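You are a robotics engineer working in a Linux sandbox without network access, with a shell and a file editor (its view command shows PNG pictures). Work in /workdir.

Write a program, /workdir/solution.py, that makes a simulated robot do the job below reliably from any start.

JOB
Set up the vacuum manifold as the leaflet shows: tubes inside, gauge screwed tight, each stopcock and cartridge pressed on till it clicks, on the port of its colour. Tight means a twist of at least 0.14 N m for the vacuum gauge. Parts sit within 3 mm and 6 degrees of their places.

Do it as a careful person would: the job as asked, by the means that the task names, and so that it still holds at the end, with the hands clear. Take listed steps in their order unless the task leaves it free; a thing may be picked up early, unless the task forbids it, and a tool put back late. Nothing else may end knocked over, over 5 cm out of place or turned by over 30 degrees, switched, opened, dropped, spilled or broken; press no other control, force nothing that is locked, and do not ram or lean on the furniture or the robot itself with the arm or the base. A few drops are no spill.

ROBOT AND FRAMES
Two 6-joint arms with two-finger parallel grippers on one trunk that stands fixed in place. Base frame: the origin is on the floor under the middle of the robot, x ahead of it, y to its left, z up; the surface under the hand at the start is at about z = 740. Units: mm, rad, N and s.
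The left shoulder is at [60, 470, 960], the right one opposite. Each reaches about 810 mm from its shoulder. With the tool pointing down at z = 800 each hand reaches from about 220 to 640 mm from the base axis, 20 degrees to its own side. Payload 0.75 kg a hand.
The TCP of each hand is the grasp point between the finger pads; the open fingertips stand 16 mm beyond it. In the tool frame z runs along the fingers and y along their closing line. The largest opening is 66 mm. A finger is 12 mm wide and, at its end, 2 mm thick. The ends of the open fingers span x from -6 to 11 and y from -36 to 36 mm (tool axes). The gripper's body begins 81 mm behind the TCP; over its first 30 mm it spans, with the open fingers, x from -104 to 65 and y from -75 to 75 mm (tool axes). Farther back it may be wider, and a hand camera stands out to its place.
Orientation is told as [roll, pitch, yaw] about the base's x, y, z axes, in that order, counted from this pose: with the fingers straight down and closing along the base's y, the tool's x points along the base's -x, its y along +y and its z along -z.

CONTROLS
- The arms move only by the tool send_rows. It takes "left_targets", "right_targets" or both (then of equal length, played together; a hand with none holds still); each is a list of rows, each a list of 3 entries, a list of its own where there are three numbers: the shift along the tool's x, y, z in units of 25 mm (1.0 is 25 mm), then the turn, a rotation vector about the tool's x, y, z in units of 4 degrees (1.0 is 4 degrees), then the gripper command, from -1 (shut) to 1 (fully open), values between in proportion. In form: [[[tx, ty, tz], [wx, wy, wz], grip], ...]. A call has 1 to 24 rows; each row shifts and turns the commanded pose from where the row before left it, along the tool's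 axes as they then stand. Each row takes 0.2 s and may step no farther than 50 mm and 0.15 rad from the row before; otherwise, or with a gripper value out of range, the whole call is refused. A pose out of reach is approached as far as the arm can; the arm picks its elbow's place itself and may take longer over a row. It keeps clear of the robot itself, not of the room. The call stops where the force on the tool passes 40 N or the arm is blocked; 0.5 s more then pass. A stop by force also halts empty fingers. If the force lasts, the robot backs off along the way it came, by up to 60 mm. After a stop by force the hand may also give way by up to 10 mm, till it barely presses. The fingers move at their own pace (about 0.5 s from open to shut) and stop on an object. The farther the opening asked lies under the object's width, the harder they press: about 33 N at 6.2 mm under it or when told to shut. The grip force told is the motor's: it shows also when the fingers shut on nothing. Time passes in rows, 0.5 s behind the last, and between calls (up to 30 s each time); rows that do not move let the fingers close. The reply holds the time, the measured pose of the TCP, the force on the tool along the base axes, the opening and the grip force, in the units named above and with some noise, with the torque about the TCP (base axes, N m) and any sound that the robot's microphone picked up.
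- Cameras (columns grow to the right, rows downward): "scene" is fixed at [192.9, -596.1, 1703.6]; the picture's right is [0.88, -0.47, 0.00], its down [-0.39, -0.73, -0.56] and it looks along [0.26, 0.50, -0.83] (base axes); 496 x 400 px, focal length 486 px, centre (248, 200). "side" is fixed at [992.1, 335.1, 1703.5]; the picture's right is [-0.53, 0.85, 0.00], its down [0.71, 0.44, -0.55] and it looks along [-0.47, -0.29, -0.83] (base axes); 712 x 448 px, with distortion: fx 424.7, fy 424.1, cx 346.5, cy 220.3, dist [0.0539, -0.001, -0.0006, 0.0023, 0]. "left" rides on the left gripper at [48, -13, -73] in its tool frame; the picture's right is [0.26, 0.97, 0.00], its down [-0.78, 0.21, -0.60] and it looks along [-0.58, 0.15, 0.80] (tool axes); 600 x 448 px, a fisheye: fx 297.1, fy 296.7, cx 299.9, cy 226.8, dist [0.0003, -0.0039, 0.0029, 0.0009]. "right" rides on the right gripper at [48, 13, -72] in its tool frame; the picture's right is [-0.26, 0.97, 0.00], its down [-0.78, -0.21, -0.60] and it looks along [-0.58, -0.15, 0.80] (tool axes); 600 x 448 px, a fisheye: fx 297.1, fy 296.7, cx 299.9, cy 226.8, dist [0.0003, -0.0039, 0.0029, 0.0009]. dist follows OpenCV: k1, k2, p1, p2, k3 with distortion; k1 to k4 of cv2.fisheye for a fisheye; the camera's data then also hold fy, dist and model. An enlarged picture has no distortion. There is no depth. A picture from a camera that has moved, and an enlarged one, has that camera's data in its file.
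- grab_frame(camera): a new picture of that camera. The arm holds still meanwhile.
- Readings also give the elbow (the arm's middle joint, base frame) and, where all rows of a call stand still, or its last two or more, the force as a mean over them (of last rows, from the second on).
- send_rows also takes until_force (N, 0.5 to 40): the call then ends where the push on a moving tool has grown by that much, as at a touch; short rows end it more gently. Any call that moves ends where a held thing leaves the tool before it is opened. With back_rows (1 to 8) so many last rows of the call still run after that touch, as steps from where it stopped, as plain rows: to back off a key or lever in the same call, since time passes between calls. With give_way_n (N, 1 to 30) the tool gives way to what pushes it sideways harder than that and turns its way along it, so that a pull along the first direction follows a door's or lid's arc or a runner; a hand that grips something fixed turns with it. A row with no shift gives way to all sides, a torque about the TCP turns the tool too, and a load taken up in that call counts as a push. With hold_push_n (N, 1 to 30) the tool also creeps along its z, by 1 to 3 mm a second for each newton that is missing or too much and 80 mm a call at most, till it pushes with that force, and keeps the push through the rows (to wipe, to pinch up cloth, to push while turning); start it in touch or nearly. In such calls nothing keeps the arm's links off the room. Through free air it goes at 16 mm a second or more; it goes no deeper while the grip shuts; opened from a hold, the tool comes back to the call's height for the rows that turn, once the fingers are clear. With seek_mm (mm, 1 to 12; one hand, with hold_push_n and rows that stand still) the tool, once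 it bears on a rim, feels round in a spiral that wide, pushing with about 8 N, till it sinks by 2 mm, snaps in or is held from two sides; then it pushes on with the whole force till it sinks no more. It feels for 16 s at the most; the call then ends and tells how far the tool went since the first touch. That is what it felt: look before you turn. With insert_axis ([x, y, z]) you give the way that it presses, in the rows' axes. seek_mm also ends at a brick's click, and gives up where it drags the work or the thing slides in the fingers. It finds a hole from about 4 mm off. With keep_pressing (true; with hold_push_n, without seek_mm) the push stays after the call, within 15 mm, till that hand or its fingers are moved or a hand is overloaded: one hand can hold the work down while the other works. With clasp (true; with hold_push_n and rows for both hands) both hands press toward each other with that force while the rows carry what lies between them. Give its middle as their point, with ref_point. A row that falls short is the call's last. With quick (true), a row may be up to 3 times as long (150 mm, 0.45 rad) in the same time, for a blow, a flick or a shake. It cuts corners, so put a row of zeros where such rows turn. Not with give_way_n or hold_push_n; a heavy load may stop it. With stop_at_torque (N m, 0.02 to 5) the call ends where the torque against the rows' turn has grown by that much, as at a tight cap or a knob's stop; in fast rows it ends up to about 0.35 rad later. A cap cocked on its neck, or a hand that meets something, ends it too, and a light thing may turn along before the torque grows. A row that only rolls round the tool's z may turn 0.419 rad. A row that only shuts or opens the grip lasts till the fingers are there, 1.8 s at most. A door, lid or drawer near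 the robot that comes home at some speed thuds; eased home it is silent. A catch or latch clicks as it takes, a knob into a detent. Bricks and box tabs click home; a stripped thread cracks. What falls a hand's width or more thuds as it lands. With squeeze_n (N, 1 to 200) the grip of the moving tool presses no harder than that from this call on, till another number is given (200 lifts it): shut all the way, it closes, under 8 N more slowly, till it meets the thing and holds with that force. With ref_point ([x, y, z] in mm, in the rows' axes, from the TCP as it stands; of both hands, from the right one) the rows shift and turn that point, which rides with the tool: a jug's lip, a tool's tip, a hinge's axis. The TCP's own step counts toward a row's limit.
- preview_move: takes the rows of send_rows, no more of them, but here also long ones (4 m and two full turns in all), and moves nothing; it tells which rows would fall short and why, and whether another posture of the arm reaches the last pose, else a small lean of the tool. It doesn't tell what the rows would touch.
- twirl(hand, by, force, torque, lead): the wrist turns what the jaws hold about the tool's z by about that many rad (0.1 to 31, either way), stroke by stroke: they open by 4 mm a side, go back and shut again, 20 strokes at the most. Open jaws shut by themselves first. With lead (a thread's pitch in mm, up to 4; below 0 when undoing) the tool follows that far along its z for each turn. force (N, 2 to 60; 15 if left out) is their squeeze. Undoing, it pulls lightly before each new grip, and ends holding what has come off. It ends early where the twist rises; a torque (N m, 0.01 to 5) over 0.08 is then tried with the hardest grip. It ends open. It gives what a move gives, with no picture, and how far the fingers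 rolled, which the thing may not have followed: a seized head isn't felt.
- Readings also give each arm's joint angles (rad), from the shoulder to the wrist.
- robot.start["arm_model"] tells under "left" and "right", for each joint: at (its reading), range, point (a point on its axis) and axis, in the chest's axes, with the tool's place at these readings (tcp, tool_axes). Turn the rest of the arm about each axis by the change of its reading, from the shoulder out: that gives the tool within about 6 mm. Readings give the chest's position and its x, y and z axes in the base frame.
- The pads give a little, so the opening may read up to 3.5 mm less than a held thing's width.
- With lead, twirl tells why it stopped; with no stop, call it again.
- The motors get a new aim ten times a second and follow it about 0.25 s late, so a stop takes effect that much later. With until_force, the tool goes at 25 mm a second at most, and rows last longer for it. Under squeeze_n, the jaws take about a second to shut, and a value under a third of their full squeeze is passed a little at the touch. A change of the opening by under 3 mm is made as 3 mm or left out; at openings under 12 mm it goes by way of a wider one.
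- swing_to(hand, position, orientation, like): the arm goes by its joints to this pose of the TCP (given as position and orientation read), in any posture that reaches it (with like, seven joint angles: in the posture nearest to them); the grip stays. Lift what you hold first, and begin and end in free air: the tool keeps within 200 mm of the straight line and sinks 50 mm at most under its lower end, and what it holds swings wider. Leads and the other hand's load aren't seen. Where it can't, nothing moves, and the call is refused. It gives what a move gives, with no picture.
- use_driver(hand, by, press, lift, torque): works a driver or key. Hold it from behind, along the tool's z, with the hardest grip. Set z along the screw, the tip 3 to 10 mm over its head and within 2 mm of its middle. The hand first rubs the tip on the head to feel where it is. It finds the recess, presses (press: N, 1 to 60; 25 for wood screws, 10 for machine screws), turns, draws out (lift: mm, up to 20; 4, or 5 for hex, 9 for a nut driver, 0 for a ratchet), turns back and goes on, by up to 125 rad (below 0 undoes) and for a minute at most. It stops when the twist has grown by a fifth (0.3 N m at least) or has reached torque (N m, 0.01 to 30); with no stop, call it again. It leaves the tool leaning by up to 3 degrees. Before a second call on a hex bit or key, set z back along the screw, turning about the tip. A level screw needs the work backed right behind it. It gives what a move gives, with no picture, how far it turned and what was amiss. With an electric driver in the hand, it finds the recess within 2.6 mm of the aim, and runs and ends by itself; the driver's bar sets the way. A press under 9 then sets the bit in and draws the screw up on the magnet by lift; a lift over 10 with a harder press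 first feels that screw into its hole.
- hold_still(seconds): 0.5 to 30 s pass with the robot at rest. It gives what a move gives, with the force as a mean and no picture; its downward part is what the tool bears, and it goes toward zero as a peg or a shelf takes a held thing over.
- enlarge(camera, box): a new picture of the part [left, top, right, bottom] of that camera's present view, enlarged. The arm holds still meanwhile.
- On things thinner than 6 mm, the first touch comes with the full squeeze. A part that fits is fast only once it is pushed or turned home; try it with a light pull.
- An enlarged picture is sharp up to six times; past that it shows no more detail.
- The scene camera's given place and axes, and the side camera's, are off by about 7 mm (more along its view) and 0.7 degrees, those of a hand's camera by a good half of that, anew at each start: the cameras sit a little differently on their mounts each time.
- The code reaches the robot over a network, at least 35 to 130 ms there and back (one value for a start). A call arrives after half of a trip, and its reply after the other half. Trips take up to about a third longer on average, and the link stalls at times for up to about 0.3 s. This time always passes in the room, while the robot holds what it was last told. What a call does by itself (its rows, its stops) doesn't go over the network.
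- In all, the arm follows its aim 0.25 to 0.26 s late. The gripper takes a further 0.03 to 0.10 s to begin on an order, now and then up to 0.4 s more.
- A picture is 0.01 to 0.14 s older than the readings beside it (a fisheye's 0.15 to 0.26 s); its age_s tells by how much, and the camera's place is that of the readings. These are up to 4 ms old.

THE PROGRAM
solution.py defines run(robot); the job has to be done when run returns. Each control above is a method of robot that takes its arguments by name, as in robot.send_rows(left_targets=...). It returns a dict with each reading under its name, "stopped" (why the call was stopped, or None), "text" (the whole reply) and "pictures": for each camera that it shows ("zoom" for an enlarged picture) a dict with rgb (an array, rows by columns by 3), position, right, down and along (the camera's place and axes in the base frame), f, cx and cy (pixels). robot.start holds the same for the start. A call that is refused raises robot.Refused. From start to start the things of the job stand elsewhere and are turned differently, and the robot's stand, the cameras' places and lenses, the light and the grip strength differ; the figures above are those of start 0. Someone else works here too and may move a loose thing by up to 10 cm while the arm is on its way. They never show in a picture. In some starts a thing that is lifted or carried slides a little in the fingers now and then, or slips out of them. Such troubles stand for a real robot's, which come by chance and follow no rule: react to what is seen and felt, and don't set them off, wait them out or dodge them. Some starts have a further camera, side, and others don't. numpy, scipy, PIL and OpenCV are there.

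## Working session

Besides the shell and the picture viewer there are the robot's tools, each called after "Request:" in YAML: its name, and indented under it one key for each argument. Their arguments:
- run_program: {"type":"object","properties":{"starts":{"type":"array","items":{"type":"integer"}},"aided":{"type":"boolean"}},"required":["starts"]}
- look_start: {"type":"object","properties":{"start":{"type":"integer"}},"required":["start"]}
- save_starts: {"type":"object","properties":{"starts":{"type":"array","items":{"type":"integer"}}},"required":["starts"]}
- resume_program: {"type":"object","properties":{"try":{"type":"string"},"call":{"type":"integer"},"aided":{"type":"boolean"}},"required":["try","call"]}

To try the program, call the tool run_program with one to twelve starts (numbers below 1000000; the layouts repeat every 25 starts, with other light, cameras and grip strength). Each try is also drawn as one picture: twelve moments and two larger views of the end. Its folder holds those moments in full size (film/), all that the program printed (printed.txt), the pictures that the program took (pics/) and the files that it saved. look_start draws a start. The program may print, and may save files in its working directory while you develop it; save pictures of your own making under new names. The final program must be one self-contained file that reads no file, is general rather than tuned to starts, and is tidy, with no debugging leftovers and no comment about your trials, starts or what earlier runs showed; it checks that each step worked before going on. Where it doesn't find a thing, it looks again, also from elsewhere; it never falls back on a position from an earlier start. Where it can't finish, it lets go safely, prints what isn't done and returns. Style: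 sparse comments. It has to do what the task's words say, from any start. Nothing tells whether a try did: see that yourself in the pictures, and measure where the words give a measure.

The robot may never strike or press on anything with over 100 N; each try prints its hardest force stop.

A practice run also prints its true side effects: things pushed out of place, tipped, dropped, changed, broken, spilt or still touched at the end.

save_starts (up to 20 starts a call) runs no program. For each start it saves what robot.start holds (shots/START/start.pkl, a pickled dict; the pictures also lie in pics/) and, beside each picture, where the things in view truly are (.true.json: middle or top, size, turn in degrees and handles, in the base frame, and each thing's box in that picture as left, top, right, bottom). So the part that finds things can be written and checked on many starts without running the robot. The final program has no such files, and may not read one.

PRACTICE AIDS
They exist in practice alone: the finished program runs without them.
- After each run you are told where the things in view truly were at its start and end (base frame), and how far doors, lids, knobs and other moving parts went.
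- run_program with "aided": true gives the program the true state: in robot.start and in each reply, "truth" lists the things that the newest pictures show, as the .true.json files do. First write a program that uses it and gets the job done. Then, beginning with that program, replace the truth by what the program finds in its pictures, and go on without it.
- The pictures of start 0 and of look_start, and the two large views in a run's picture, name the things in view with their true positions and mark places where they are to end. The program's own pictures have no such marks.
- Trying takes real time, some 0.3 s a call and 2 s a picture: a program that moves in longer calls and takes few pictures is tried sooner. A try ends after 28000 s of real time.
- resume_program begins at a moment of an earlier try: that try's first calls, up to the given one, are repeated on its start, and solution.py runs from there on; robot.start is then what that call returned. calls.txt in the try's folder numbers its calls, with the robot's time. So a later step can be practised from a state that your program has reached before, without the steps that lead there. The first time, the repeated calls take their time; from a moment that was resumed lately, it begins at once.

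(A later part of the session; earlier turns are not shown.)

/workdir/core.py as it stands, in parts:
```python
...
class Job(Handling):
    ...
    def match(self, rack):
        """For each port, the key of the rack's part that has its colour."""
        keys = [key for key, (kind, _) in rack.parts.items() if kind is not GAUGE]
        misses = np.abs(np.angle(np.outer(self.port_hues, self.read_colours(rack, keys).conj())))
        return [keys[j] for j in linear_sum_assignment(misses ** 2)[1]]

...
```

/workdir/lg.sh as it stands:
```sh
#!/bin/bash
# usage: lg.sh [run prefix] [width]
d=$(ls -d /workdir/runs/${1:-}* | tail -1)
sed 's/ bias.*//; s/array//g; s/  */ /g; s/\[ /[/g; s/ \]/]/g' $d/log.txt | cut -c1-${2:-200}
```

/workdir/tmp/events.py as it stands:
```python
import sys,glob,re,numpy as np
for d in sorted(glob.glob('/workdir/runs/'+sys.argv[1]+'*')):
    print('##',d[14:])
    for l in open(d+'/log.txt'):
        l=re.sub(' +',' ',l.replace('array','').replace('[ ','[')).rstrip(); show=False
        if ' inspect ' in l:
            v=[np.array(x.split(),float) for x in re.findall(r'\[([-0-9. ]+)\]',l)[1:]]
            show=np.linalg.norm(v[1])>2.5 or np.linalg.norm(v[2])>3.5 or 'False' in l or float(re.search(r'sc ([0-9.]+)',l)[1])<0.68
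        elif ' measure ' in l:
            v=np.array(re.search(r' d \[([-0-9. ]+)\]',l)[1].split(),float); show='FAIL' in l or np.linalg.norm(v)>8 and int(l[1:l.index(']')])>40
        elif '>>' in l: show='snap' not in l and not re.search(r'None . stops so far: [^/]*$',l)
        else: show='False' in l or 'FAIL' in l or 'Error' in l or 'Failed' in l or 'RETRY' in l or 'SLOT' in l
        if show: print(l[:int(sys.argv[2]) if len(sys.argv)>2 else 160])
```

Request:
run_program:
  starts: [113,114,115,116,117,120]
  aided: true

```text
start 113: the program ran to its end; ended at 965 s after 465 calls; force stops 0; side effects: none; picture: runs/055_start113/film.png
truly, at the start (base frame, mm): manifold tank middle [481.0, 58.0, 793.0], turned -75.0 degrees; tube carrier middle [466.0, 351.0, 786.0], turned -80.0 degrees; manifold lid middle [635.0, 360.0, 763.0], turned -90.0 degrees; collection tube middle [659.0, -156.0, 787.0], turned -91.0 degrees; collection tube middle [658.0, -196.0, 787.0], turned -91.0 degrees; collection tube middle [657.0, -236.0, 787.0], turned -91.0 degrees; collection tube middle [657.0, -276.0, 787.0], turned -91.0 degrees; collection tube middle [656.0, -316.0, 787.0], turned -91.0 degrees; red stopcock middle [364.0, -304.0, 764.0], turned -89.0 degrees; red cartridge middle [581.0, -280.0, 782.0], turned -86.0 degrees; yellow stopcock middle [365.0, -384.0, 764.0], turned -89.0 degrees; yellow cartridge middle [572.0, -160.0, 782.0], turned -86.0 degrees; green stopcock middle [362.0, -224.0, 764.0], turned -89.0 degrees; green cartridge middle [584.0, -320.0, 782.0], turned -86.0 degrees; blue stopcock middle [363.0, -264.0, 764.0], turned -89.0 degrees; blue cartridge middle [578.0, -240.0, 782.0], turned -86.0 degrees
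truly, at the end (base frame, mm): manifold tank middle [335.0, 21.0, 793.0], turned -69.0 degrees; tube carrier middle [335.0, 20.0, 794.0], turned -69.0 degrees; manifold lid middle [334.0, 22.0, 855.0], turned -69.0 degrees; collection tube middle [286.0, 108.0, 794.0], turned -20.0 degrees; red stopcock middle [286.0, 109.0, 887.0], turned -70.0 degrees; red cartridge middle [285.0, 111.0, 933.0], turned -109.0 degrees; yellow stopcock middle [364.0, -384.0, 764.0], turned -88.0 degrees; yellow cartridge middle [572.0, -160.0, 782.0], turned -86.0 degrees; green stopcock middle [360.0, -224.0, 764.0], turned -89.0 degrees; green cartridge middle [584.0, -320.0, 782.0], turned -86.0 degrees; blue stopcock middle [361.0, -264.0, 764.0], turned -89.0 degrees; blue cartridge middle [578.0, -240.0, 782.0], turned -86.0 degrees; purple stopcock middle [363.0, -344.0, 764.0], turned -89.0 degrees; purple cartridge middle [575.0, -200.0, 782.0], turned -86.0 degrees; vacuum gauge middle [355.0, -77.0, 891.0], turned 110.0 degrees
before put_tube:2
shoved [336.  18.] [370.  72.] strain 1 99
Trying again: the right hand cannot reach [343.  86. 941.]
drawn back
JUDGE ('BAD', 8, ['yellow stopcock', 'yellow cartridge', 'green stopcock', 'green cartridge', 'blue stopcock']) worst 479.7 mm 20 deg yaws [-1.0, -19.0, -20.0, -20.0, -20.0] calls 465

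start 114: the program ran to its end; ended at 953 s after 447 calls; force stops 0; side effects: none; picture: runs/055_start114/film.png
truly, at the start (base frame, mm): manifold tank middle [498.0, 0.0, 793.0], turned -87.0 degrees; tube carrier middle [403.0, 314.0, 786.0], turned -114.0 degrees; manifold lid middle [628.0, 343.0, 763.0], turned -89.0 degrees; collection tube middle [656.0, -163.0, 787.0], turned -97.0 degrees; collection tube middle [652.0, -203.0, 787.0], turned -97.0 degrees; collection tube middle [647.0, -243.0, 787.0], turned -97.0 degrees; collection tube middle [643.0, -283.0, 787.0], turned -97.0 degrees; collection tube middle [638.0, -322.0, 787.0], turned -97.0 degrees; red stopcock middle [356.0, -253.0, 764.0], turned -68.0 degrees; red cartridge middle [558.0, -309.0, 782.0], turned -97.0 degrees; yellow stopcock middle [386.0, -327.0, 764.0], turned -68.0 degrees; yellow cartridge middle [572.0, -190.0, 782.0], turned -97.0 degrees; green stopcock middle [326.0, -179.0, 764.0], turned -68.0 degrees; green cartridge middle [553.0, -349.0, 782.0], turned -97.0 degrees; blue stopcock middle [341.0, -216.0, 764.0], turned -68.0 degrees; blue cartridge middle [563.0, -270.0, 782.0], turned -97.0 degrees
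truly, at the end (base frame, mm): manifold tank middle [313.0, 8.0, 793.0], turned -80.0 degrees; tube carrier middle [312.0, 8.0, 794.0], turned -79.0 degrees; manifold lid middle [312.0, 7.0, 855.0], turned -79.0 degrees; collection tube middle [279.0, 104.0, 794.0], turned -4.0 degrees; red stopcock middle [280.0, 101.0, 887.0], turned -81.0 degrees; red cartridge middle [278.0, 103.0, 933.0], turned -110.0 degrees; yellow stopcock middle [385.0, -328.0, 764.0], turned -68.0 degrees; yellow cartridge middle [572.0, -190.0, 782.0], turned -97.0 degrees; green stopcock middle [326.0, -179.0, 764.0], turned -68.0 degrees; green cartridge middle [553.0, -349.0, 782.0], turned -97.0 degrees; blue stopcock middle [341.0, -216.0, 764.0], turned -68.0 degrees; blue cartridge middle [563.0, -270.0, 782.0], turned -97.0 degrees; purple stopcock middle [371.0, -291.0, 764.0], turned -68.0 degrees; purple cartridge middle [567.0, -230.0, 782.0], turned -97.0 degrees; vacuum gauge middle [316.0, -94.0, 891.0], turned 120.0 degrees
before put_tube:2
shoved [310.  10.] [339.  78.] strain 0 64
drawn back
JUDGE ('BAD', 8, ['yellow stopcock', 'yellow cartridge', 'green stopcock', 'green cartridge', 'blue stopcock']) worst 487.8 mm 12 deg yaws [-1.0, 12.0, 12.0, 12.0, 12.0] calls 447

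start 115: the program ran to its end; ended at 937 s after 444 calls; force stops 0; side effects: none; picture: runs/055_start115/film.png
truly, at the start (base frame, mm): manifold tank middle [531.0, 49.0, 793.0], turned -108.0 degrees; tube carrier middle [455.0, 362.0, 786.0], turned -69.0 degrees; manifold lid middle [628.0, 361.0, 763.0], turned -93.0 degrees; collection tube middle [694.0, -260.0, 787.0], turned -106.0 degrees; collection tube middle [683.0, -298.0, 787.0], turned -106.0 degrees; collection tube middle [672.0, -337.0, 787.0], turned -106.0 degrees; collection tube middle [661.0, -375.0, 787.0], turned -106.0 degrees; collection tube middle [651.0, -414.0, 787.0], turned -106.0 degrees; red stopcock middle [382.0, -181.0, 764.0], turned -93.0 degrees; red cartridge middle [543.0, -385.0, 782.0], turned -91.0 degrees; yellow stopcock middle [379.0, -261.0, 764.0], turned -93.0 degrees; yellow cartridge middle [545.0, -265.0, 782.0], turned -91.0 degrees; green stopcock middle [386.0, -101.0, 764.0], turned -93.0 degrees; green cartridge middle [543.0, -425.0, 782.0], turned -91.0 degrees; blue stopcock middle [384.0, -141.0, 764.0], turned -93.0 degrees; blue cartridge middle [544.0, -345.0, 782.0], turned -91.0 degrees
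truly, at the end (base frame, mm): manifold tank middle [331.0, 82.0, 793.0], turned -75.0 degrees; tube carrier middle [332.0, 82.0, 794.0], turned -75.0 degrees; manifold lid middle [331.0, 81.0, 855.0], turned -75.0 degrees; collection tube middle [292.0, 176.0, 794.0], turned 1.0 degrees; red stopcock middle [291.0, 172.0, 887.0], turned -75.0 degrees; red cartridge middle [291.0, 174.0, 933.0], turned -102.0 degrees; yellow stopcock middle [378.0, -260.0, 764.0], turned -93.0 degrees; yellow cartridge middle [545.0, -265.0, 782.0], turned -91.0 degrees; green stopcock middle [386.0, -101.0, 764.0], turned -93.0 degrees; green cartridge middle [542.0, -425.0, 782.0], turned -91.0 degrees; blue stopcock middle [384.0, -141.0, 764.0], turned -93.0 degrees; blue cartridge middle [544.0, -345.0, 782.0], turned -91.0 degrees; purple stopcock middle [380.0, -220.0, 764.0], turned -93.0 degrees; purple cartridge middle [544.0, -305.0, 782.0], turned -91.0 degrees; vacuum gauge middle [342.0, -19.0, 891.0], turned 87.0 degrees
before put_carrier
shoved [333.  78.] [376. 123.] strain 50 263
drawn back
JUDGE ('BAD', 8, ['yellow stopcock', 'yellow cartridge', 'green stopcock', 'green cartridge', 'blue stopcock']) worst 600.4 mm 18 deg yaws [0.0, -18.0, -18.0, -18.0, -18.0] calls 444

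start 116: the program ran to its end; ended at 1167 s after 580 calls; force stops 0; side effects: none; picture: runs/055_start116/film.png
truly, at the start (base frame, mm): manifold tank middle [499.0, 64.0, 793.0], turned -113.0 degrees; tube carrier middle [445.0, 381.0, 786.0], turned -81.0 degrees; manifold lid middle [622.0, 374.0, 763.0], turned -89.0 degrees; collection tube middle [649.0, -135.0, 787.0], turned -91.0 degrees; collection tube middle [649.0, -175.0, 787.0], turned -91.0 degrees; collection tube middle [648.0, -215.0, 787.0], turned -91.0 degrees; collection tube middle [648.0, -255.0, 787.0], turned -91.0 degrees; collection tube middle [647.0, -295.0, 787.0], turned -91.0 degrees; red stopcock middle [412.0, -272.0, 764.0], turned -99.0 degrees; red cartridge middle [582.0, -385.0, 782.0], turned -90.0 degrees; yellow stopcock middle [400.0, -351.0, 764.0], turned -99.0 degrees; yellow cartridge middle [582.0, -265.0, 782.0], turned -90.0 degrees; green stopcock middle [424.0, -193.0, 764.0], turned -99.0 degrees; green cartridge middle [581.0, -425.0, 782.0], turned -90.0 degrees; blue stopcock middle [418.0, -232.0, 764.0], turned -99.0 degrees; blue cartridge middle [582.0, -345.0, 782.0], turned -90.0 degrees
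truly, at the end (base frame, mm): manifold tank middle [304.0, 10.0, 793.0], turned -90.0 degrees; tube carrier middle [305.0, 10.0, 794.0], turned -90.0 degrees; manifold lid middle [303.0, 9.0, 855.0], turned -90.0 degrees; collection tube middle [290.0, 75.0, 794.0], turned -19.0 degrees; collection tube middle [290.0, 110.0, 794.0], turned 1.0 degrees; red stopcock middle [288.0, 107.0, 887.0], turned -90.0 degrees; red cartridge middle [287.0, 109.0, 933.0], turned -109.0 degrees; yellow stopcock middle [399.0, -351.0, 764.0], turned -98.0 degrees; yellow cartridge middle [582.0, -265.0, 782.0], turned -91.0 degrees; green stopcock middle [423.0, -193.0, 764.0], turned -99.0 degrees; green cartridge middle [580.0, -425.0, 782.0], turned -91.0 degrees; blue stopcock middle [417.0, -232.0, 764.0], turned -99.0 degrees; blue cartridge middle [581.0, -345.0, 782.0], turned -91.0 degrees; purple stopcock middle [405.0, -311.0, 764.0], turned -98.0 degrees; purple cartridge middle [581.0, -305.0, 782.0], turned -91.0 degrees; vacuum gauge middle [288.0, -91.0, 891.0], turned 97.0 degrees
before put_lid
shoved [307.  10.] [361.  58.] strain 0 61
Trying again: the lid could not be brought over the tank
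drawn back
JUDGE ('BAD', 8, ['yellow stopcock', 'yellow cartridge', 'green stopcock', 'green cartridge', 'blue stopcock']) worst 569.1 mm 9 deg yaws [0.0, -8.0, -9.0, -9.0, -8.0] calls 580

start 117: the program ran to its end; ended at 986 s after 456 calls; force stops 0; side effects: none; picture: runs/055_start117/film.png
truly, at the start (base frame, mm): manifold tank middle [464.0, 48.0, 793.0], turned -64.0 degrees; tube carrier middle [460.0, 379.0, 786.0], turned -74.0 degrees; manifold lid middle [626.0, 366.0, 763.0], turned -87.0 degrees; collection tube middle [656.0, -113.0, 787.0], turned -89.0 degrees; collection tube middle [657.0, -153.0, 787.0], turned -89.0 degrees; collection tube middle [658.0, -193.0, 787.0], turned -89.0 degrees; collection tube middle [658.0, -232.0, 787.0], turned -89.0 degrees; collection tube middle [659.0, -272.0, 787.0], turned -89.0 degrees; red stopcock middle [351.0, -227.0, 764.0], turned -67.0 degrees; red cartridge middle [579.0, -302.0, 782.0], turned -77.0 degrees; yellow stopcock middle [382.0, -301.0, 764.0], turned -67.0 degrees; yellow cartridge middle [551.0, -185.0, 782.0], turned -77.0 degrees; green stopcock middle [320.0, -153.0, 764.0], turned -67.0 degrees; green cartridge middle [588.0, -341.0, 782.0], turned -77.0 degrees; blue stopcock middle [336.0, -190.0, 764.0], turned -67.0 degrees; blue cartridge middle [570.0, -263.0, 782.0], turned -77.0 degrees
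truly, at the end (base frame, mm): manifold tank middle [354.0, 31.0, 793.0], turned -61.0 degrees; tube carrier middle [355.0, 31.0, 794.0], turned -61.0 degrees; manifold lid middle [354.0, 30.0, 855.0], turned -62.0 degrees; collection tube middle [311.0, 81.0, 794.0], turned -83.0 degrees; collection tube middle [293.0, 112.0, 794.0], turned 8.0 degrees; red stopcock middle [294.0, 109.0, 887.0], turned -63.0 degrees; red cartridge middle [294.0, 111.0, 933.0], turned -112.0 degrees; yellow stopcock middle [381.0, -301.0, 764.0], turned -67.0 degrees; yellow cartridge middle [551.0, -185.0, 782.0], turned -77.0 degrees; green stopcock middle [319.0, -154.0, 764.0], turned -67.0 degrees; green cartridge middle [588.0, -341.0, 782.0], turned -77.0 degrees; blue stopcock middle [335.0, -191.0, 764.0], turned -67.0 degrees; blue cartridge middle [570.0, -263.0, 782.0], turned -77.0 degrees; purple stopcock middle [365.0, -264.0, 764.0], turned -67.0 degrees; purple cartridge middle [561.0, -224.0, 782.0], turned -77.0 degrees; vacuum gauge middle [389.0, -65.0, 891.0], turned 109.0 degrees
before put_lid
shoved [358.  28.] [424.  -8.] strain 0 98
Trying again: the lid could not be brought over the tank
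drawn back
JUDGE ('BAD', 8, ['yellow stopcock', 'yellow cartridge', 'green stopcock', 'green cartridge', 'blue stopcock']) worst 494.2 mm 6 deg yaws [-2.0, -6.0, -6.0, -6.0, -6.0] calls 456

start 120: the program ran to its end; ended at 990 s after 459 calls; force stops 0; side effects: none; picture: runs/055_start120/film.png
truly, at the start (base frame, mm): manifold tank middle [525.0, 44.0, 793.0], turned -80.0 degrees; tube carrier middle [457.0, 372.0, 786.0], turned -106.0 degrees; manifold lid middle [635.0, 360.0, 763.0], turned -90.0 degrees; collection tube middle [677.0, -227.0, 787.0], turned -95.0 degrees; collection tube middle [674.0, -267.0, 787.0], turned -95.0 degrees; collection tube middle [671.0, -307.0, 787.0], turned -95.0 degrees; collection tube middle [668.0, -347.0, 787.0], turned -95.0 degrees; collection tube middle [665.0, -387.0, 787.0], turned -95.0 degrees; red stopcock middle [376.0, -268.0, 764.0], turned -85.0 degrees; red cartridge middle [556.0, -347.0, 782.0], turned -101.0 degrees; yellow stopcock middle [383.0, -347.0, 764.0], turned -85.0 degrees; yellow cartridge middle [578.0, -229.0, 782.0], turned -101.0 degrees; green stopcock middle [370.0, -188.0, 764.0], turned -85.0 degrees; green cartridge middle [548.0, -387.0, 782.0], turned -101.0 degrees; blue stopcock middle [373.0, -228.0, 764.0], turned -85.0 degrees; blue cartridge middle [563.0, -308.0, 782.0], turned -101.0 degrees
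truly, at the end (base frame, mm): manifold tank middle [314.0, 20.0, 793.0], turned -85.0 degrees; tube carrier middle [315.0, 20.0, 794.0], turned -85.0 degrees; manifold lid middle [314.0, 20.0, 855.0], turned -85.0 degrees; collection tube middle [295.0, 84.0, 794.0], turned -13.0 degrees; collection tube middle [291.0, 119.0, 794.0], turned -12.0 degrees; red stopcock middle [290.0, 116.0, 887.0], turned -85.0 degrees; red cartridge middle [290.0, 118.0, 933.0], turned -114.0 degrees; yellow stopcock middle [382.0, -348.0, 764.0], turned -85.0 degrees; yellow cartridge middle [578.0, -230.0, 782.0], turned -101.0 degrees; green stopcock middle [369.0, -188.0, 764.0], turned -85.0 degrees; green cartridge middle [547.0, -387.0, 782.0], turned -101.0 degrees; blue stopcock middle [372.0, -228.0, 764.0], turned -85.0 degrees; blue cartridge middle [563.0, -308.0, 782.0], turned -101.0 degrees; purple stopcock middle [379.0, -308.0, 764.0], turned -85.0 degrees; purple cartridge middle [570.0, -269.0, 782.0], turned -101.0 degrees; vacuum gauge middle [308.0, -81.0, 891.0], turned 106.0 degrees
before put_carrier
shoved [320.  22.] [393.  19.] strain 3 75
Trying again: the left hand cannot reach [413.  16. 951.]
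drawn back
JUDGE ('BAD', 8, ['yellow stopcock', 'yellow cartridge', 'green stopcock', 'green cartridge', 'blue stopcock']) worst 524.8 mm 0 deg yaws [0.0, 0.0, 0.0, 0.0, 0.0] calls 459
```

```bash
cd /workdir; for s in 113 114 115 116 117 120; do echo == $s $(./lg.sh 055_start$s 200 | grep "=====\|DRAWN\|RETRY\|SHOVED" | sed 's/===== //' | cut -c1-32 | tr '\n' ' '); ./lg.sh 055_start$s 200 | grep "judge" | grep "carrier\|lid\|gauge\|red\|tube\[" | sed 's/.*judge //; s/collection tube\[[^]]*\]/t/' | tr '\n' ';'; echo; done; python3 tmp/events.py 055 130 | head -40
```

```text
== 113 [0] prepare [35] draw_tank [59] put_carrier [109] put_tube:0 [135] put_tube:1 [157] shove [180] SHOVED [336.5 18.4] [370.4 [180] put_tube:2 [198] RETRY Failed('the right ha [237] DRAWN BACK [337.4 19.3 740 [262] put_tube:3 [283] put_tube:4 [305] centre_carrier [326] put_lid [355] put_gauge [409] put_cock:0 [435] put_cartridge:0
tube carrier [0.9 -0.4 0.] 0;manifold lid [-1.3 -0.6 -0.5] 0;vacuum gauge [-1.3 -1.4 0.] 0;red stopcock [-1.7 0.8 -0.5] 1.0;red cartridge [-1.9 0.6 -0.5] 1;t [1.2 0.4 -0.5] 0;t [0.4 0.2 -0.5] 0;t [1.4 -0.8 -0.5] 0;t [0.6 -1.1 -0.5] 0;t [1.1 -0.8 -0.5] 0;
== 114 [0] prepare [35] draw_tank [60] put_carrier [87] put_tube:0 [109] put_tube:1 [132] shove [157] SHOVED [310.2 9.9] [339.5 [157] put_tube:2 [186] put_tube:3 [222] DRAWN BACK [319.9 8.8 740. [243] put_tube:4 [264] centre_carrier [269] put_lid [327] put_gauge [384] put_cock:0 [415] put_cartridge:0
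tube carrier [-0.2 -1. 0.] 1.0;manifold lid [0.8 -1.2 -0.5] 1.0;vacuum gauge [1. 0.2 0.] 0;red stopcock [0.7 -1.3 -0.5] 1.0;red cartridge [0.4 -3. -0.5] 3;t [-0.4 -1.8 -0.5] 0;t [-0.1 -3. -0.5] 0;t [-0.4 -2. -0.5] 0;t [0.4 -0.2 -0.5] 0;t [-0. -0.2 -0.5] 0;
== 115 [0] prepare [35] draw_tank [60] shove [83] SHOVED [333. 77.7] [375.8 1 [83] put_carrier [119] put_tube:0 [143] DRAWN BACK [329.3 81.6 741 [165] put_tube:1 [189] put_tube:2 [214] put_tube:3 [241] put_tube:4 [267] centre_carrier [288] put_lid [321] put_gauge [379] put_cock:0 [407] put_cartridge:0
tube carrier [0.3 1. 0.] 0;manifold lid [1. -0.3 -0.5] 0;vacuum gauge [0.4 -0.5 0.] 0;red stopcock [0.7 -0.3 -0.5] 0;red cartridge [0.8 0.2 -0.5] 1;t [-0.9 1.7 -0.5] 0;t [-0.7 1.6 -0.5] 0;t [0.7 2.2 -0.5] 0;t [-0.4 1.3 -0.5] 0;t [0.1 2.2 -0.5] 0;
== 116 [0] prepare [41] draw_tank [66] put_carrier [133] put_tube:0 [157] put_tube:1 [188] put_tube:2 [210] put_tube:3 [231] put_tube:4 [258] centre_carrier [305] shove [328] SHOVED [306.7 10.1] [361.5 [328] put_lid [350] RETRY Failed('the lid coul [423] DRAWN BACK [308.5 10.2 740 [455] put_gauge [516] put_cock:0 [542] put_cartridge:0
tube carrier [0. 1. 0.] 0;manifold lid [1. -1. -0.5] 0;vacuum gauge [1. -1. 0.] 0;red stopcock [1. -1. -0.5] 0;red cartridge [1. -2. -0.5] 1;t [0. 1. -0.5] 0;t [0. 1. -0.5] 0;t [-0. 1. -0.5] 0;t [0. 1. -0.5] 0;t [-1. 1. -0.5] 0;
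== 117 [0] prepare [41] draw_tank [61] put_carrier [95] put_tube:0 [119] put_tube:1 [142] put_tube:2 [164] put_tube:3 [185] put_tube:4 [207] centre_carrier [226] shove [246] SHOVED [358.2 28.4] [424.4 [246] put_lid [264] RETRY Failed('the lid coul [308] DRAWN BACK [359.7 31.8 740 [344] put_gauge [398] put_cock:0 [424] put_cartridge:0
tube carrier [0.5 0.9 0.] 0;manifold lid [0.9 -0.5 -0.5] 1.0;vacuum gauge [0.9 -0.9 0.] 0;red stopcock [0.7 0.3 -0.5] 2.0;red cartridge [0.9 1.3 -0.5] 0;t [-0.4 0.9 -0.5] 0;t [0.4 1.6 -0.5] 0;t [0.3 0.6 -0.5] 0;t [-0.2 0.9 -0.5] 0;t [-0.7 1.2 -0.5] 0;
== 120 [0] prepare [35] draw_tank [59] shove [78] SHOVED [319.6 22.3] [393.1 [78] put_carrier [98] RETRY Failed('the left hand [134] DRAWN BACK [317.5 11. 740. [165] put_tube:0 [189] put_tube:1 [211] put_tube:2 [233] put_tube:3 [258] put_tube:4 [281] centre_carrier [300] put_lid [339] put_gauge [394] put_cock:0 [427] put_cartridge:0
tube carrier [0.1 1. 0.] 0;manifold lid [0. 0. -0.5] 0;vacuum gauge [0.1 0.2 0.] 0;red stopcock [0.3 -0.5 -0.5] 0;red cartridge [0.3 -0.4 -0.5] 0;t [-0.6 0.7 -0.5] 0;t [-0.4 1.7 -0.5] 0;t [-0.4 0.6 -0.5] 0;t [0.8 1.4 -0.5] 0;t [-0. 1.5 -0.5] 0;
## 055_start113
[82] inspect tube carrier True sc 0.65 sh 0.31 n 112 pinch [-7.6 0.1 1.5] tip d [-6.9 -0.1 -9.3] rot [0. 0.8 -0. ] lean 0.5 gap 17
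[82] dip_in False [9.8 0.6 7.5 0.1 -0.5 -0.1]
[86] inspect tube carrier True sc 0.61 sh 0.31 n 92 pinch [-10.3 -0.4 -4.2] tip d [-2.5 -0.2 -5.6] rot [-0.2 0.2 -0.2] lean 0.1 ga
[101] inspect tube carrier True sc 0.70 sh 0.36 n 155 pinch [1. -0.7 14.1] tip d [10.2 -0.7 18.3] rot [0.4 -1. 0.8] lean 1.0 gap 1
[108] measure left tube carrier (([339.2, 15.3, 747.7]), -76.9, 'lean 0.1') sc 0.88 sh 0.73 n 397 d [-8.2 -0.3 -0.3] [-0.1 0. -0.5
[158] >> send_rows None | left hand out of reach, approached as far as the arm can: row 16 (row 16: the arm would meet the other a
[160] >> send_rows None | the left wrist leant on something, up to 11 N
[161] >> send_rows None | the left wrist leant on something, up to 11 N
[171] measure right tank (([348. , 22.9, 741.2]), -76.7, 'lean 0.8') sc 0.83 sh 0.28 n 128 d [-1.6 9.6 1.9] [0.3 0.8 0.2] 0.4s
[193] measure right tube carrier FAIL sc 0.25 sh 0.32 n 68 d [0.2 -0.4 -1.7] [-0.3 -0.3 -0.8] 0.8s
[196] measure right tube carrier FAIL sc 0.31 sh 0.72 n 183 d [-2.5 24.7 1.3] [-0.1 -0. -2.9] 1.7s
[198] RETRY Failed('the right hand cannot reach [343. 86. 941.]')
## 055_start114
[24] SLOT switch 0.62 -> 0.74
[135] >> send_rows None | left hand out of reach, approached as far as the arm can: row 4 (row 4: the arm would meet the other arm
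[136] >> send_rows None | the left wrist leant on something, up to 5 N
[169] measure right tube carrier FAIL sc 0.30 sh 0.36 n 88 d [-1.1 -0.7 -1.2] [-0.6 0.3 0.4] 0.8s
[172] measure right tube carrier FAIL sc 0.42 sh 0.67 n 178 d [-7.2 4.1 -5.3] [-0.4 0.5 2.7] 1.5s
[188] measure left tank (([345.1, 81.5, 736.5]), -82.7, 'lean 3.5') sc 0.95 sh 0.41 n 224 d [-2.8 15.1 -3.5] [3.3 1. 0.2] 0.5s
[189] >> send_rows None | left hand out of reach, approached as far as the arm can: row 3 (row 3: the arm would meet the other arm
[191] >> send_rows None | the left wrist leant on something, up to 5 N
[195] measure left tank FAIL sc 0.46 sh 0.08 n 27 d [-11.1 -15.3 0.6] [-0.4 -0.4 0.1] 0.2s
[202] measure right tank (([344.3, 107.7, 737.5]), -81.7, 'lean 0.6') sc 0.81 sh 0.33 n 154 d [-28. 7.8 -2.9] [-0.6 -0.1 1. ] 0.4s
[282] inspect lid True sc 0.84 sh 0.65 n 307 pinch [9.8 -0. 14.4] tip d [-3.6 -0.1 -0.6] rot [0.3 0. 0.4] lean 0.4 gap 29.8 0.4s
[301] dip_in False [6.2 -0.3 -4.3 0.1 -2.5 -0.1]
## 055_start115
[97] measure right tank FAIL sc 0.32 sh 0.27 n 56 d [-13.2 14.2 1. ] [-0.5 -0. 0.4] 0.5s
[97] watch held sc 0.90 n 480 FAIL
[100] measure right tank FAIL sc 0.16 sh 0.80 n 70 d [0.5 1.5 -0.7] [0.1 -0.1 0.4] 0.6s
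## 055_start116
[96] inspect tube carrier True sc 0.83 sh 0.52 n 254 pinch [1.4 0. 11.6] tip d [1.3 -2.8 -0.9] rot [1.9 0.4 0.3] lean 1.6 gap 17.2
[96] dip_in False [0.2 -3.1 -1.5 -1.5 -0.2 -0.6]
[112] dip_in False [4.6 -1. -0.5 -0.2 -0.7 -0.1]
[178] inspect tube True sc 0.88 sh 0.79 n 126 pinch [0. 0. 12.6] tip d [2.6 0. -1.4] rot [-0. 2.2 -0. ] lean 1.9 gap 14.8 0.2s
[244] inspect tube True sc 0.82 sh 0.76 n 116 pinch [-1.2 -0.3 11.5] tip d [1.9 -0.3 -2.1] rot [0. 1.8 -0. ] lean 1.3 gap 14.8 0.2
[268] measure left tube carrier FAIL sc 0.66 sh 0.49 n 295 d [1.1 0.6 0. ] [-0.2 -0.2 0.2] 0.9s
[345] measure right tank FAIL sc 0.66 sh 0.39 n 147 d [-13.4 -4. 7.5] [1.2 -0.3 -2.9] 0.5s
[345] watch held sc 0.91 n 316 FAIL
[348] measure right tank FAIL sc 0.15 sh 0.67 n 61 d [0.6 -0.4 -3. ] [-0.6 -0.4 0.2] 0.5s
```

```bash
cd /workdir; ./lg.sh 055_start113 175 | awk -F'[][]' '$2>=66 && $2<=108' | grep -v "checkpoint\|slide left" | cut -c1-165; echo; ./lg.sh 055_start116 175 | awk -F'[][]' '$2>=66 && $2<=132' | grep -v "checkpoint\|slide left" | cut -c1-165
```

```text
[66] jaws [('left', 0.0, 16.9, 33.1, ([486.2, 350.6, 827.1]))]
[68] inspect tube carrier True sc 0.92 sh 0.34 n 191 pinch [0.4 0.2 10.4] tip d [0.1 0.2 -0.2] rot [0. -0. 0.2] lean 0.2 gap 16.9 0.3s
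[69] travel right [208.3 -116.3 1042.6] miss [-0.8 0.9 -1.1] 0.2 deg gap 65.8 str 375 q5 0.87
[71] travel left [354.2 22.4 951.1] miss [1.3 -0. 2.9] 0.6 deg gap 16.9 str 555 q5 1.44
[72] inspect tube carrier True sc 0.84 sh 0.34 n 175 pinch [0.4 0.2 10.7] tip d [0.2 0.1 0.3] rot [-0.1 0.1 -0.1] lean 0.3 gap 16.9 0.3s
[73] measure right tank (([336.7, 18. , 740.9]), -76.8, 'lean 0.5') sc 0.97 sh 0.63 n 377 d [-0.9 0.4 0.6] [0.5 0.1 0.1] 0.1s
[73] watch held sc 0.96 n 520 (([-0.4, 3.2, 125.5, 0.1, -0.3, -0.3]), 'vs tank', ([1.3, -1.9, 0. , 0. , 0. , 0.]))
[75] measure right tank (([336.6, 17.7, 741.]), -76.8, 'lean 0.5') sc 0.98 sh 0.59 n 358 d [-0.1 0.4 0.3] [0.5 0.1 0.] 0.1s
[75] watch held sc 0.96 n 525 (([0.9, 1.2, 118.3, 0.1, -0.2, -0.3]), 'vs tank', ([0.7, -2.2, 0. , 0. , 0. , -0.]))
[82] inspect tube carrier True sc 0.65 sh 0.31 n 112 pinch [-7.6 0.1 1.5] tip d [-6.9 -0.1 -9.3] rot [0. 0.8 -0.] lean 0.5 gap 17.2 0.4s
[82] dip_in False [9.8 0.6 7.5 0.1 -0.5 -0.1]
[83] lower to 117.0 push 0 got [0.6 -0.4 116.4] [-0.2 -0.1 -0.1] F [6.8 -11.3 0.] gap 17.2
[84] travel right [207.7 -116.8 1042.6] miss [-0.7 0.9 0.5] 0.2 deg gap 65.8 str 375 q5 0.87
[85] travel left [352. 29.1 941.5] miss [1.3 -0.2 1.3] 0.4 deg gap 17.2 str 543 q5 1.37
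[86] inspect tube carrier True sc 0.61 sh 0.31 n 92 pinch [-10.3 -0.4 -4.2] tip d [-2.5 -0.2 -5.6] rot [-0.2 0.2 -0.2] lean 0.1 gap 17.2 0.3s
[87] measure right tank (([336. , 18.1, 740.9]), -76.7, 'lean 0.4') sc 0.97 sh 0.60 n 357 d [-1. 0.1 0.3] [0.4 0.2 0.1] 0.1s
[87] watch held sc 0.97 n 524 (([-8.6, -3. , 130.3, 0.1, -0.1, -0.4]), 'vs tank', ([11.3, 3.9, 0. , 0. , 0. , 0.3]))
[94] measure right tank (([336. , 17.4, 740.5]), -76.7, 'lean 0.3') sc 0.98 sh 0.66 n 400 d [-0.1 0. -0.2] [0.3 0.2 0.1] 0.1s
[94] watch held sc 0.98 n 547 (([-0.2, -0.1, 118.5, -0.4, 0.1, 0.]), 'vs tank', ([10.9, 3.1, 0. , 0. , 0. , 0.4]))
[101] inspect tube carrier True sc 0.70 sh 0.36 n 155 pinch [1. -0.7 14.1] tip d [10.2 -0.7 18.3] rot [0.4 -1. 0.8] lean 1.0 gap 17.2 0.3s
[101] dip_in True [-8.5 -1.6 -36.1 -0.4 -0.9 -0.9]
[102] lower to 10 push 0 got [-3.8 -0.7 10.1] [-0.2 0.6 -0.4] F [-4.6 8.3 -2.] gap 16.9
[103] lower to -3 push 1.5 got [-6.3 -1.1 -0.6] [-0.3 1. -0.2] F [-1.3 5.6 7.8] gap 16.9
[104] jaws [('left', 0.0, 16.9, 32.8, ([357.5, 16.9, 839.1]))]
[105] jaws [('left', 30, 29.9, 0.0, ([356.3, 16.6, 838.9]))]
[107] travel left [293.9 -2.4 975.7] miss [-1.1 -0.5 0.7] 0.5 deg gap 66.0 str 570 q5 1.64
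[108] measure left tube carrier (([339.2, 15.3, 747.7]), -76.9, 'lean 0.1') sc 0.88 sh 0.73 n 397 d [-8.2 -0.3 -0.3] [-0.1 0. -0.5] 1.4s

[66] measure left tank (([308.9, 8.3, 739.8]), -89.9, 'lean 0.1') sc 0.91 sh 0.84 n 454 d [1.5 0.6 -0.3] [-0.1 -0. 0.1] 0.6s
[66] tank_place [310. 10. 740.] -90.0 0.8s
[66] ===== put_carrier
[68] travel left [465.8 385.7 868.1] miss [2.1 0.4 -0.1] 0.3 deg gap 65.8 str 426 q5 1.01
[69] measure left tube carrier (([445.6, 382. , 740.]), -80.1, 'lean 0.2') sc 0.91 sh 0.75 n 402 d [2.1 -2.7 1.1] [-0.3 0.4 -0.1] 0.7s
[72] measure left tube carrier (([445.4, 381.7, 739.7]), -80.0, 'lean 0.1') sc 0.89 sh 0.62 n 283 d [1.1 -0.7 0.3] [-0.1 0.1 0.] 0.6s
[75] jaws [('left', 0.0, 16.9, 33.3, ([463.7, 384. , 828.6]))]
[77] inspect tube carrier True sc 0.92 sh 0.51 n 254 pinch [0.8 0.3 11.7] tip d [0. 0.1 -0.2] rot [0.2 -0. 0.3] lean 0.3 gap 16.9 0.3s
[78] travel right [181.3 -124.9 1034.4] miss [-1.3 -2.9 -0.5] 0.2 deg gap 65.8 str 358 q5 0.91
[80] travel left [324.8 7.6 951.5] miss [-1.8 0. -0.6] 0.7 deg gap 16.9 str 566 q5 1.52
[81] inspect tube carrier True sc 0.87 sh 0.51 n 232 pinch [0.8 0.3 11.8] tip d [-0. -0. 0.1] rot [0.1 -0. -0.] lean 0.6 gap 16.9 0.4s
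[82] measure right tank (([306.4, 9.3, 739.2]), -90.2, 'lean 0.4') sc 0.98 sh 0.58 n 353 d [-1.6 -0.2 -0.6] [0.4 -0.3 -0.3] 0.1s
[82] watch held sc 0.89 n 424 (([-2.9, 0. , 122.6, -0.3, -0.6, -0.3]), 'vs tank', ([4.2, -2. , 0. , 0. , 0. , 0.1]))
[89] measure right tank (([306.3, 9. , 739.9]), -90.3, 'lean 0.4') sc 0.99 sh 0.61 n 368 d [-0.2 0.5 0.5] [0.4 -0.2 -0.2] 0.1s
[89] watch held sc 0.86 n 416 (([2.8, -10.2, 115.7, -0.5, 0.1, -0.3]), 'vs tank', ([1. , 5. , 0. , 0. , 0. , 0.3]))
[96] inspect tube carrier True sc 0.83 sh 0.52 n 254 pinch [1.4 0. 11.6] tip d [1.3 -2.8 -0.9] rot [1.9 0.4 0.3] lean 1.6 gap 17.2 0.4s
[96] dip_in False [0.2 -3.1 -1.5 -1.5 -0.2 -0.6]
[97] lower to 117.0 push 0 got [-1. -3.4 114.6] [-0.5 0.3 -0.5] F [7.5 -13.7 1.] gap 17.2
[98] travel right [180.2 -124.7 1034.2] miss [0.9 -2.1 -1.2] 0.4 deg gap 65.8 str 358 q5 0.91
[99] travel left [323.5 7.6 951.2] miss [-1.6 0.5 -2.2] 0.4 deg gap 17.2 str 561 q5 1.49
[100] inspect tube carrier True sc 0.81 sh 0.53 n 248 pinch [1.1 0.2 11.9] tip d [-0.3 0.8 0.5] rot [-0.5 -0. 0.3] lean 0.1 gap 17.2 0.4s
[101] measure right tank (([305.9, 9.3, 739.1]), -90.3, 'lean 0.1') sc 0.99 sh 0.58 n 358 d [-0.3 0.2 -0.7] [0.1 -0.1 -0.] 0.1s
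[101] watch held sc 0.90 n 412 (([-4.3, 0.4, 120.5, 0.1, 0.1, -0.5]), 'vs tank', ([4. , -1.7, 0. , 0. , 0. , 0.1]))
[105] measure right tank (([305.9, 9.1, 739.3]), -90.4, 'lean 0.2') sc 0.98 sh 0.56 n 338 d [0.1 0.2 -0.3] [0.2 -0.1 -0.1] 0.1s
[105] watch held sc 0.89 n 428 (([1.6, -0.4, 118.8, -0. , -0.2, -0.1]), 'vs tank', ([3.4, -1.1, 0. , 0. , 0. , 0.1]))
[112] inspect tube carrier True sc 0.87 sh 0.52 n 260 pinch [1.3 0. 11.8] tip d [1.5 -1.2 -0.4] rot [0.8 1.1 -0.3] lean 0.8 gap 17.2 0.4s
[112] dip_in False [4.6 -1. -0.5 -0.2 -0.7 -0.1]
[113] lower to 117.0 push 0 got [0.2 -0.7 120.] [0. -0. -0.1] F [-5.9 12.7 -6.6] gap 17.2
[114] travel right [180.1 -124.5 1034.] miss [-0.6 -0.2 1.1] 0.2 deg gap 65.8 str 358 q5 0.92
[115] travel left [323.2 8.1 951.3] miss [0.9 0.3 1.1] 0.1 deg gap 17.2 str 557 q5 1.46
[116] inspect tube carrier True sc 0.87 sh 0.52 n 265 pinch [1.2 0.1 11.8] tip d [0.4 0.3 0.] rot [-0.2 0.4 0.1] lean 0.4 gap 17.2 0.4s
[117] measure right tank (([305.5, 9.4, 739.4]), -90.3, 'lean 0.1') sc 0.98 sh 0.60 n 363 d [-0.4 -0.2 -0.1] [0.1 -0.1 -0.] 0.1s
[117] watch held sc 0.90 n 420 (([-4.7, 3. , 124.1, 0.1, 0.4, -0.1]), 'vs tank', ([4.1, -1.9, 0. , 0. , 0. , 0.1]))
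[120] measure right tank (([305.9, 8.7, 739.2]), -90.5, 'lean 0.1') sc 0.98 sh 0.56 n 334 d [0.5 0.3 -0.2] [0.1 -0.1 -0.1] 0.1s
[120] watch held sc 0.88 n 430 (([1.1, -0.2, 118.3, -0.1, -0.1, -0.3]), 'vs tank', ([3.8, -1.8, 0. , 0. , 0. , 0.1]))
[125] inspect tube carrier True sc 0.81 sh 0.52 n 239 pinch [1.3 0.4 11.8] tip d [-0. 0.8 0.1] rot [-0.3 -0.1 -0.1] lean 0.3 gap 17.2 0.4s
[125] dip_in True [0.5 -0.3 -16. 0.3 0. 0.1]
[126] lower to 10 push 0 got [0.1 -1. 14.6] [0.1 -0.1 0.1] F [-5.5 11.4 -2.9] gap 16.9
[127] lower to -3 push 1.5 got [-0.2 -0.8 0.3] [0. -0.1 0.] F [0.9 2.1 3.4] gap 16.9
[128] jaws [('left', 0.0, 16.9, 32.6, ([320. , 4.5, 836.7]))]
[129] jaws [('left', 30, 29.9, 0.1, ([318.8, 3.9, 836.9]))]
[131] travel left [267.9 -0.2 978.2] miss [-2.1 0.9 -0.9] 0.4 deg gap 66.0 str 559 q5 1.56
[132] measure left tube carrier (([303.1, 6.4, 746.5]), -90.2, 'lean 0.3') sc 0.84 sh 0.97 n 479 d [-1. -0.8 -1.8] [-0.4 0.1 0.] 1.4s
```

```bash
cd /workdir; ./lg.sh 055_start116 175 | awk -F'[][]' '$2>=80 && $2<=112' | grep "slide left\|travel left" | cut -c1-120; sed -n '/^def refit/,/^def /p;/^def best_guesses/,/^def /p' src/c_vision.py; cat > tmp/jumps.py <<'E'
import glob,re,numpy as np,collections
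out=collections.defaultdict(list); tot=collections.Counter()
for f in sorted(glob.glob('runs/0[345]*/log.txt')):
    for l in open(f):
        m=re.match(r'\[(\d+)\] inspect (.*) True sc (\S+) sh (\S+) n (\d+) pinch \[(.*?)\] tip d \[(.*?)\] rot \[(.*?)\]',l)
        if m and m[2] in('tube carrier','lid'):
            tot[m[2]]+=1
            d=np.array(m[7].split(),float); r=np.array(m[8].split(),float)
            if np.linalg.norm(d)>4.5: out[m[2]].append((f[5:-8],m[1],m[3],np.array(m[6].split(),float),d,r))
print(tot)
np.set_printoptions(precision=1,suppress=True)
for k,v in out.items():
    print(k,len(v))
    for x in v[-22:]: print('  ',*x)
E
python3 tmp/jumps.py
```

```text
[80] travel left [324.8 7.6 951.5] miss [-1.8 0. -0.6] 0.7 deg gap 16.9 str 566 q5 1.52
[83] slide left [321.9 4. 945.4] miss [-3.5 -2.5 -0.3] 0.4 deg gap 16.9 str 565 q5 1.52
[84] slide left [321.9 4. 945.4] miss [-1.7 -0.4 -0.6] 0.5 deg gap 16.9 str 565 q5 1.52
[85] slide left [321.9 4. 945.4] miss [-1.2 -1.1 -1.7] 0.5 deg gap 16.9 str 565 q5 1.51
[86] slide left [321.9 4. 945.4] miss [-1.2 -1.3 -1.9] 0.4 deg gap 16.9 str 565 q5 1.51
[87] slide left [321.9 4. 945.4] miss [-1.7 -0.5 -1.7] 0.3 deg gap 16.9 str 565 q5 1.52
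[88] slide left [321.9 4. 945.4] miss [-2.6 0.2 -1.5] 0.5 deg gap 16.9 str 565 q5 1.52
[90] slide left [321.9 0. 947.1] miss [-3.7 0.2 1.8] 0.3 deg gap 16.9 str 582 q5 1.66
[91] slide left [321.9 0. 947.1] miss [-1.5 -0.3 0.6] 0.5 deg gap 16.9 str 582 q5 1.68
[92] slide left [321.9 0. 947.1] miss [-1.4 -0.3 -0.5] 0.2 deg gap 16.9 str 582 q5 1.67
[93] slide left [321.9 0. 947.1] miss [-1.6 -0.4 -0.1] 0.4 deg gap 16.9 str 582 q5 1.67
[94] slide left [321.9 0. 947.1] miss [-1.4 -0.3 -0.1] 0.4 deg gap 16.9 str 582 q5 1.67
[99] travel left [323.5 7.6 951.2] miss [-1.6 0.5 -2.2] 0.4 deg gap 17.2 str 561 q5 1.49
[102] slide left [321.6 4. 945.4] miss [-3.2 0.5 1.8] 0.6 deg gap 17.2 str 562 q5 1.49
[103] slide left [321.6 4. 945.4] miss [-2. -0.2 2.] 0.4 deg gap 17.2 str 562 q5 1.49
[104] slide left [321.6 4. 945.4] miss [0.2 -0.6 1.7] 0.2 deg gap 17.2 str 562 q5 1.49
[106] slide left [322.1 0.7 947.] miss [-3. -0. 0.7] 0.4 deg gap 17.2 str 578 q5 1.64
[107] slide left [322.1 0.7 947.] miss [-0.8 -0.4 0.5] 0.3 deg gap 17.2 str 578 q5 1.63
[108] slide left [322.1 0.7 947.] miss [-1.5 1. -2.6] 0.6 deg gap 17.2 str 578 q5 1.63
[109] slide left [322.1 0.7 947.] miss [-0.9 -0. -0.8] 0.3 deg gap 17.2 str 578 q5 1.63
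[110] slide left [322.1 0.7 947.] miss [-0.6 0.1 -0.7] 0.2 deg gap 16.9 str 578 q5 1.63
def best_guesses(view, shape, X, guesses, count):
    """Of many poses of a shape near X, those whose edges fall best on the picture's."""
    maps = np.pad(edge_maps(cv2.pyrDown(view.image), 10.0), ((0, 0), (1, 1), (1, 1)))
    points, _, normals, weights, _ = view.edges(shape, X)
    bins, merits = direction_bins(normals), []
    for guess in guesses:
        i, j = (view.project(apply(guess, points)) / 2 + 1.5).astype(int).clip(0, np.array(maps.shape[:0:-1]) - 1).T
        merits.append(maps[bins, j, i] @ weights)
    return [guesses[i] for i in np.argsort(merits)[::-1][:count]]


def refit(view, shape, X, sigma, moves, frame=np.eye(4)):
def refit(view, shape, X, sigma, moves, frame=np.eye(4)):
    """The best fit near X; long edges alone can hold a fit at a wrong place, so the moves round it are tried too."""
    fit, centre = Fit(view, shape, X, sigma, frame=frame), X
    moves = np.array([frame @ twist(move) @ inv(frame) for move in itertools.product(*moves)])
    for _ in range(2):
        if fit.score > 0.92:
            break
        guesses = best_guesses(view, shape, centre, centre @ moves, 4)
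        fits = [fit] + [Fit(view, shape, guess, sigma, (7, 5, 4, 3, 3), frame) for guess in guesses]
        most = max(fit.total for fit in fits)
        merits = [(fit.score - 0.4) * fit.total / most - 0.003 * apart(fit.X @ frame, X @ frame)[0] for fit in fits]
        fit = fits[np.argmax(merits)]
        centre = fit.X
    return fit


def best_slot(view, shape, fit, pitch):
Counter({'lid': 284, 'tube carrier': 270})
lid 6
   034_start60 215 0.89 [-1.7 -0.1  9.4] [-2.4  0.3 -5.5] [-0.7 -0.4  0. ]
   040_start102 188 0.88 [ 0.4 -0.1 17. ] [ 1.3 -0.1  6.4] [0.3 0.7 0. ]
   052_start22 144 0.88 [ 0.5 -0.  18. ] [0.6 0.  5.1] [-0.1  0.4  0.2]
   053_start67 241 0.83 [ 1.8  0.1 17.2] [ 1.1 -0.   5. ] [-0.   0.3  0. ]
   053_start73 243 0.89 [-0.2  0.  16.8] [ 0.9 -0.   6.4] [ 0.   0.8 -0. ]
   053_start74 253 0.89 [-1.  -0.1 15.2] [ 0.3 -0.3  4.9] [0.5 0.7 0.2]
tube carrier 11
   035_start81 129 0.84 [-0.3  0.1 12.2] [-6.   0.9  0.3] [-0.7 -4.8  1.1]
   037_start101 92 0.82 [-0.4  0.2 11.1] [-7.   1.2 -0.1] [-0.9 -5.6  1.5]
   037_start102 98 0.89 [ 0.4  0.4 11.4] [-4.5 -0.1  0.8] [-0.  -3.4  0.5]
   051_start22 89 0.61 [-0.5  0.4  2.8] [  2.5   0.4 -10. ] [-0.6  2.6 -0.3]
   051_start22 93 0.72 [ 0.4 -0.4 10.6] [-0.5 -0.7  8. ] [-0.1 -1.1  0.3]
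   052_start22 79 0.87 [-0.2  0.5 12.6] [-6.7 -0.5  0.2] [ 0.3 -5.2  1. ]
   053_start71 95 0.56 [ 0.   0.1 13.2] [-9.8  1.3  1.3] [-1.  -7.6  1.3]
   055_start113 82 0.65 [-7.6  0.1  1.5] [-6.9 -0.1 -9.3] [ 0.   0.8 -0. ]
   055_start113 86 0.61 [-10.3  -0.4  -4.2] [-2.5 -0.2 -5.6] [-0.2  0.2 -0.2]
   055_start113 101 0.70 [ 1.  -0.7 14.1] [10.2 -0.7 18.3] [ 0.4 -1.   0.8]
   055_start117 74 0.79 [ 0.6  0.7 16.9] [-0.6 -0.2  4.9] [ 0.4 -1.1 -0.3]
```

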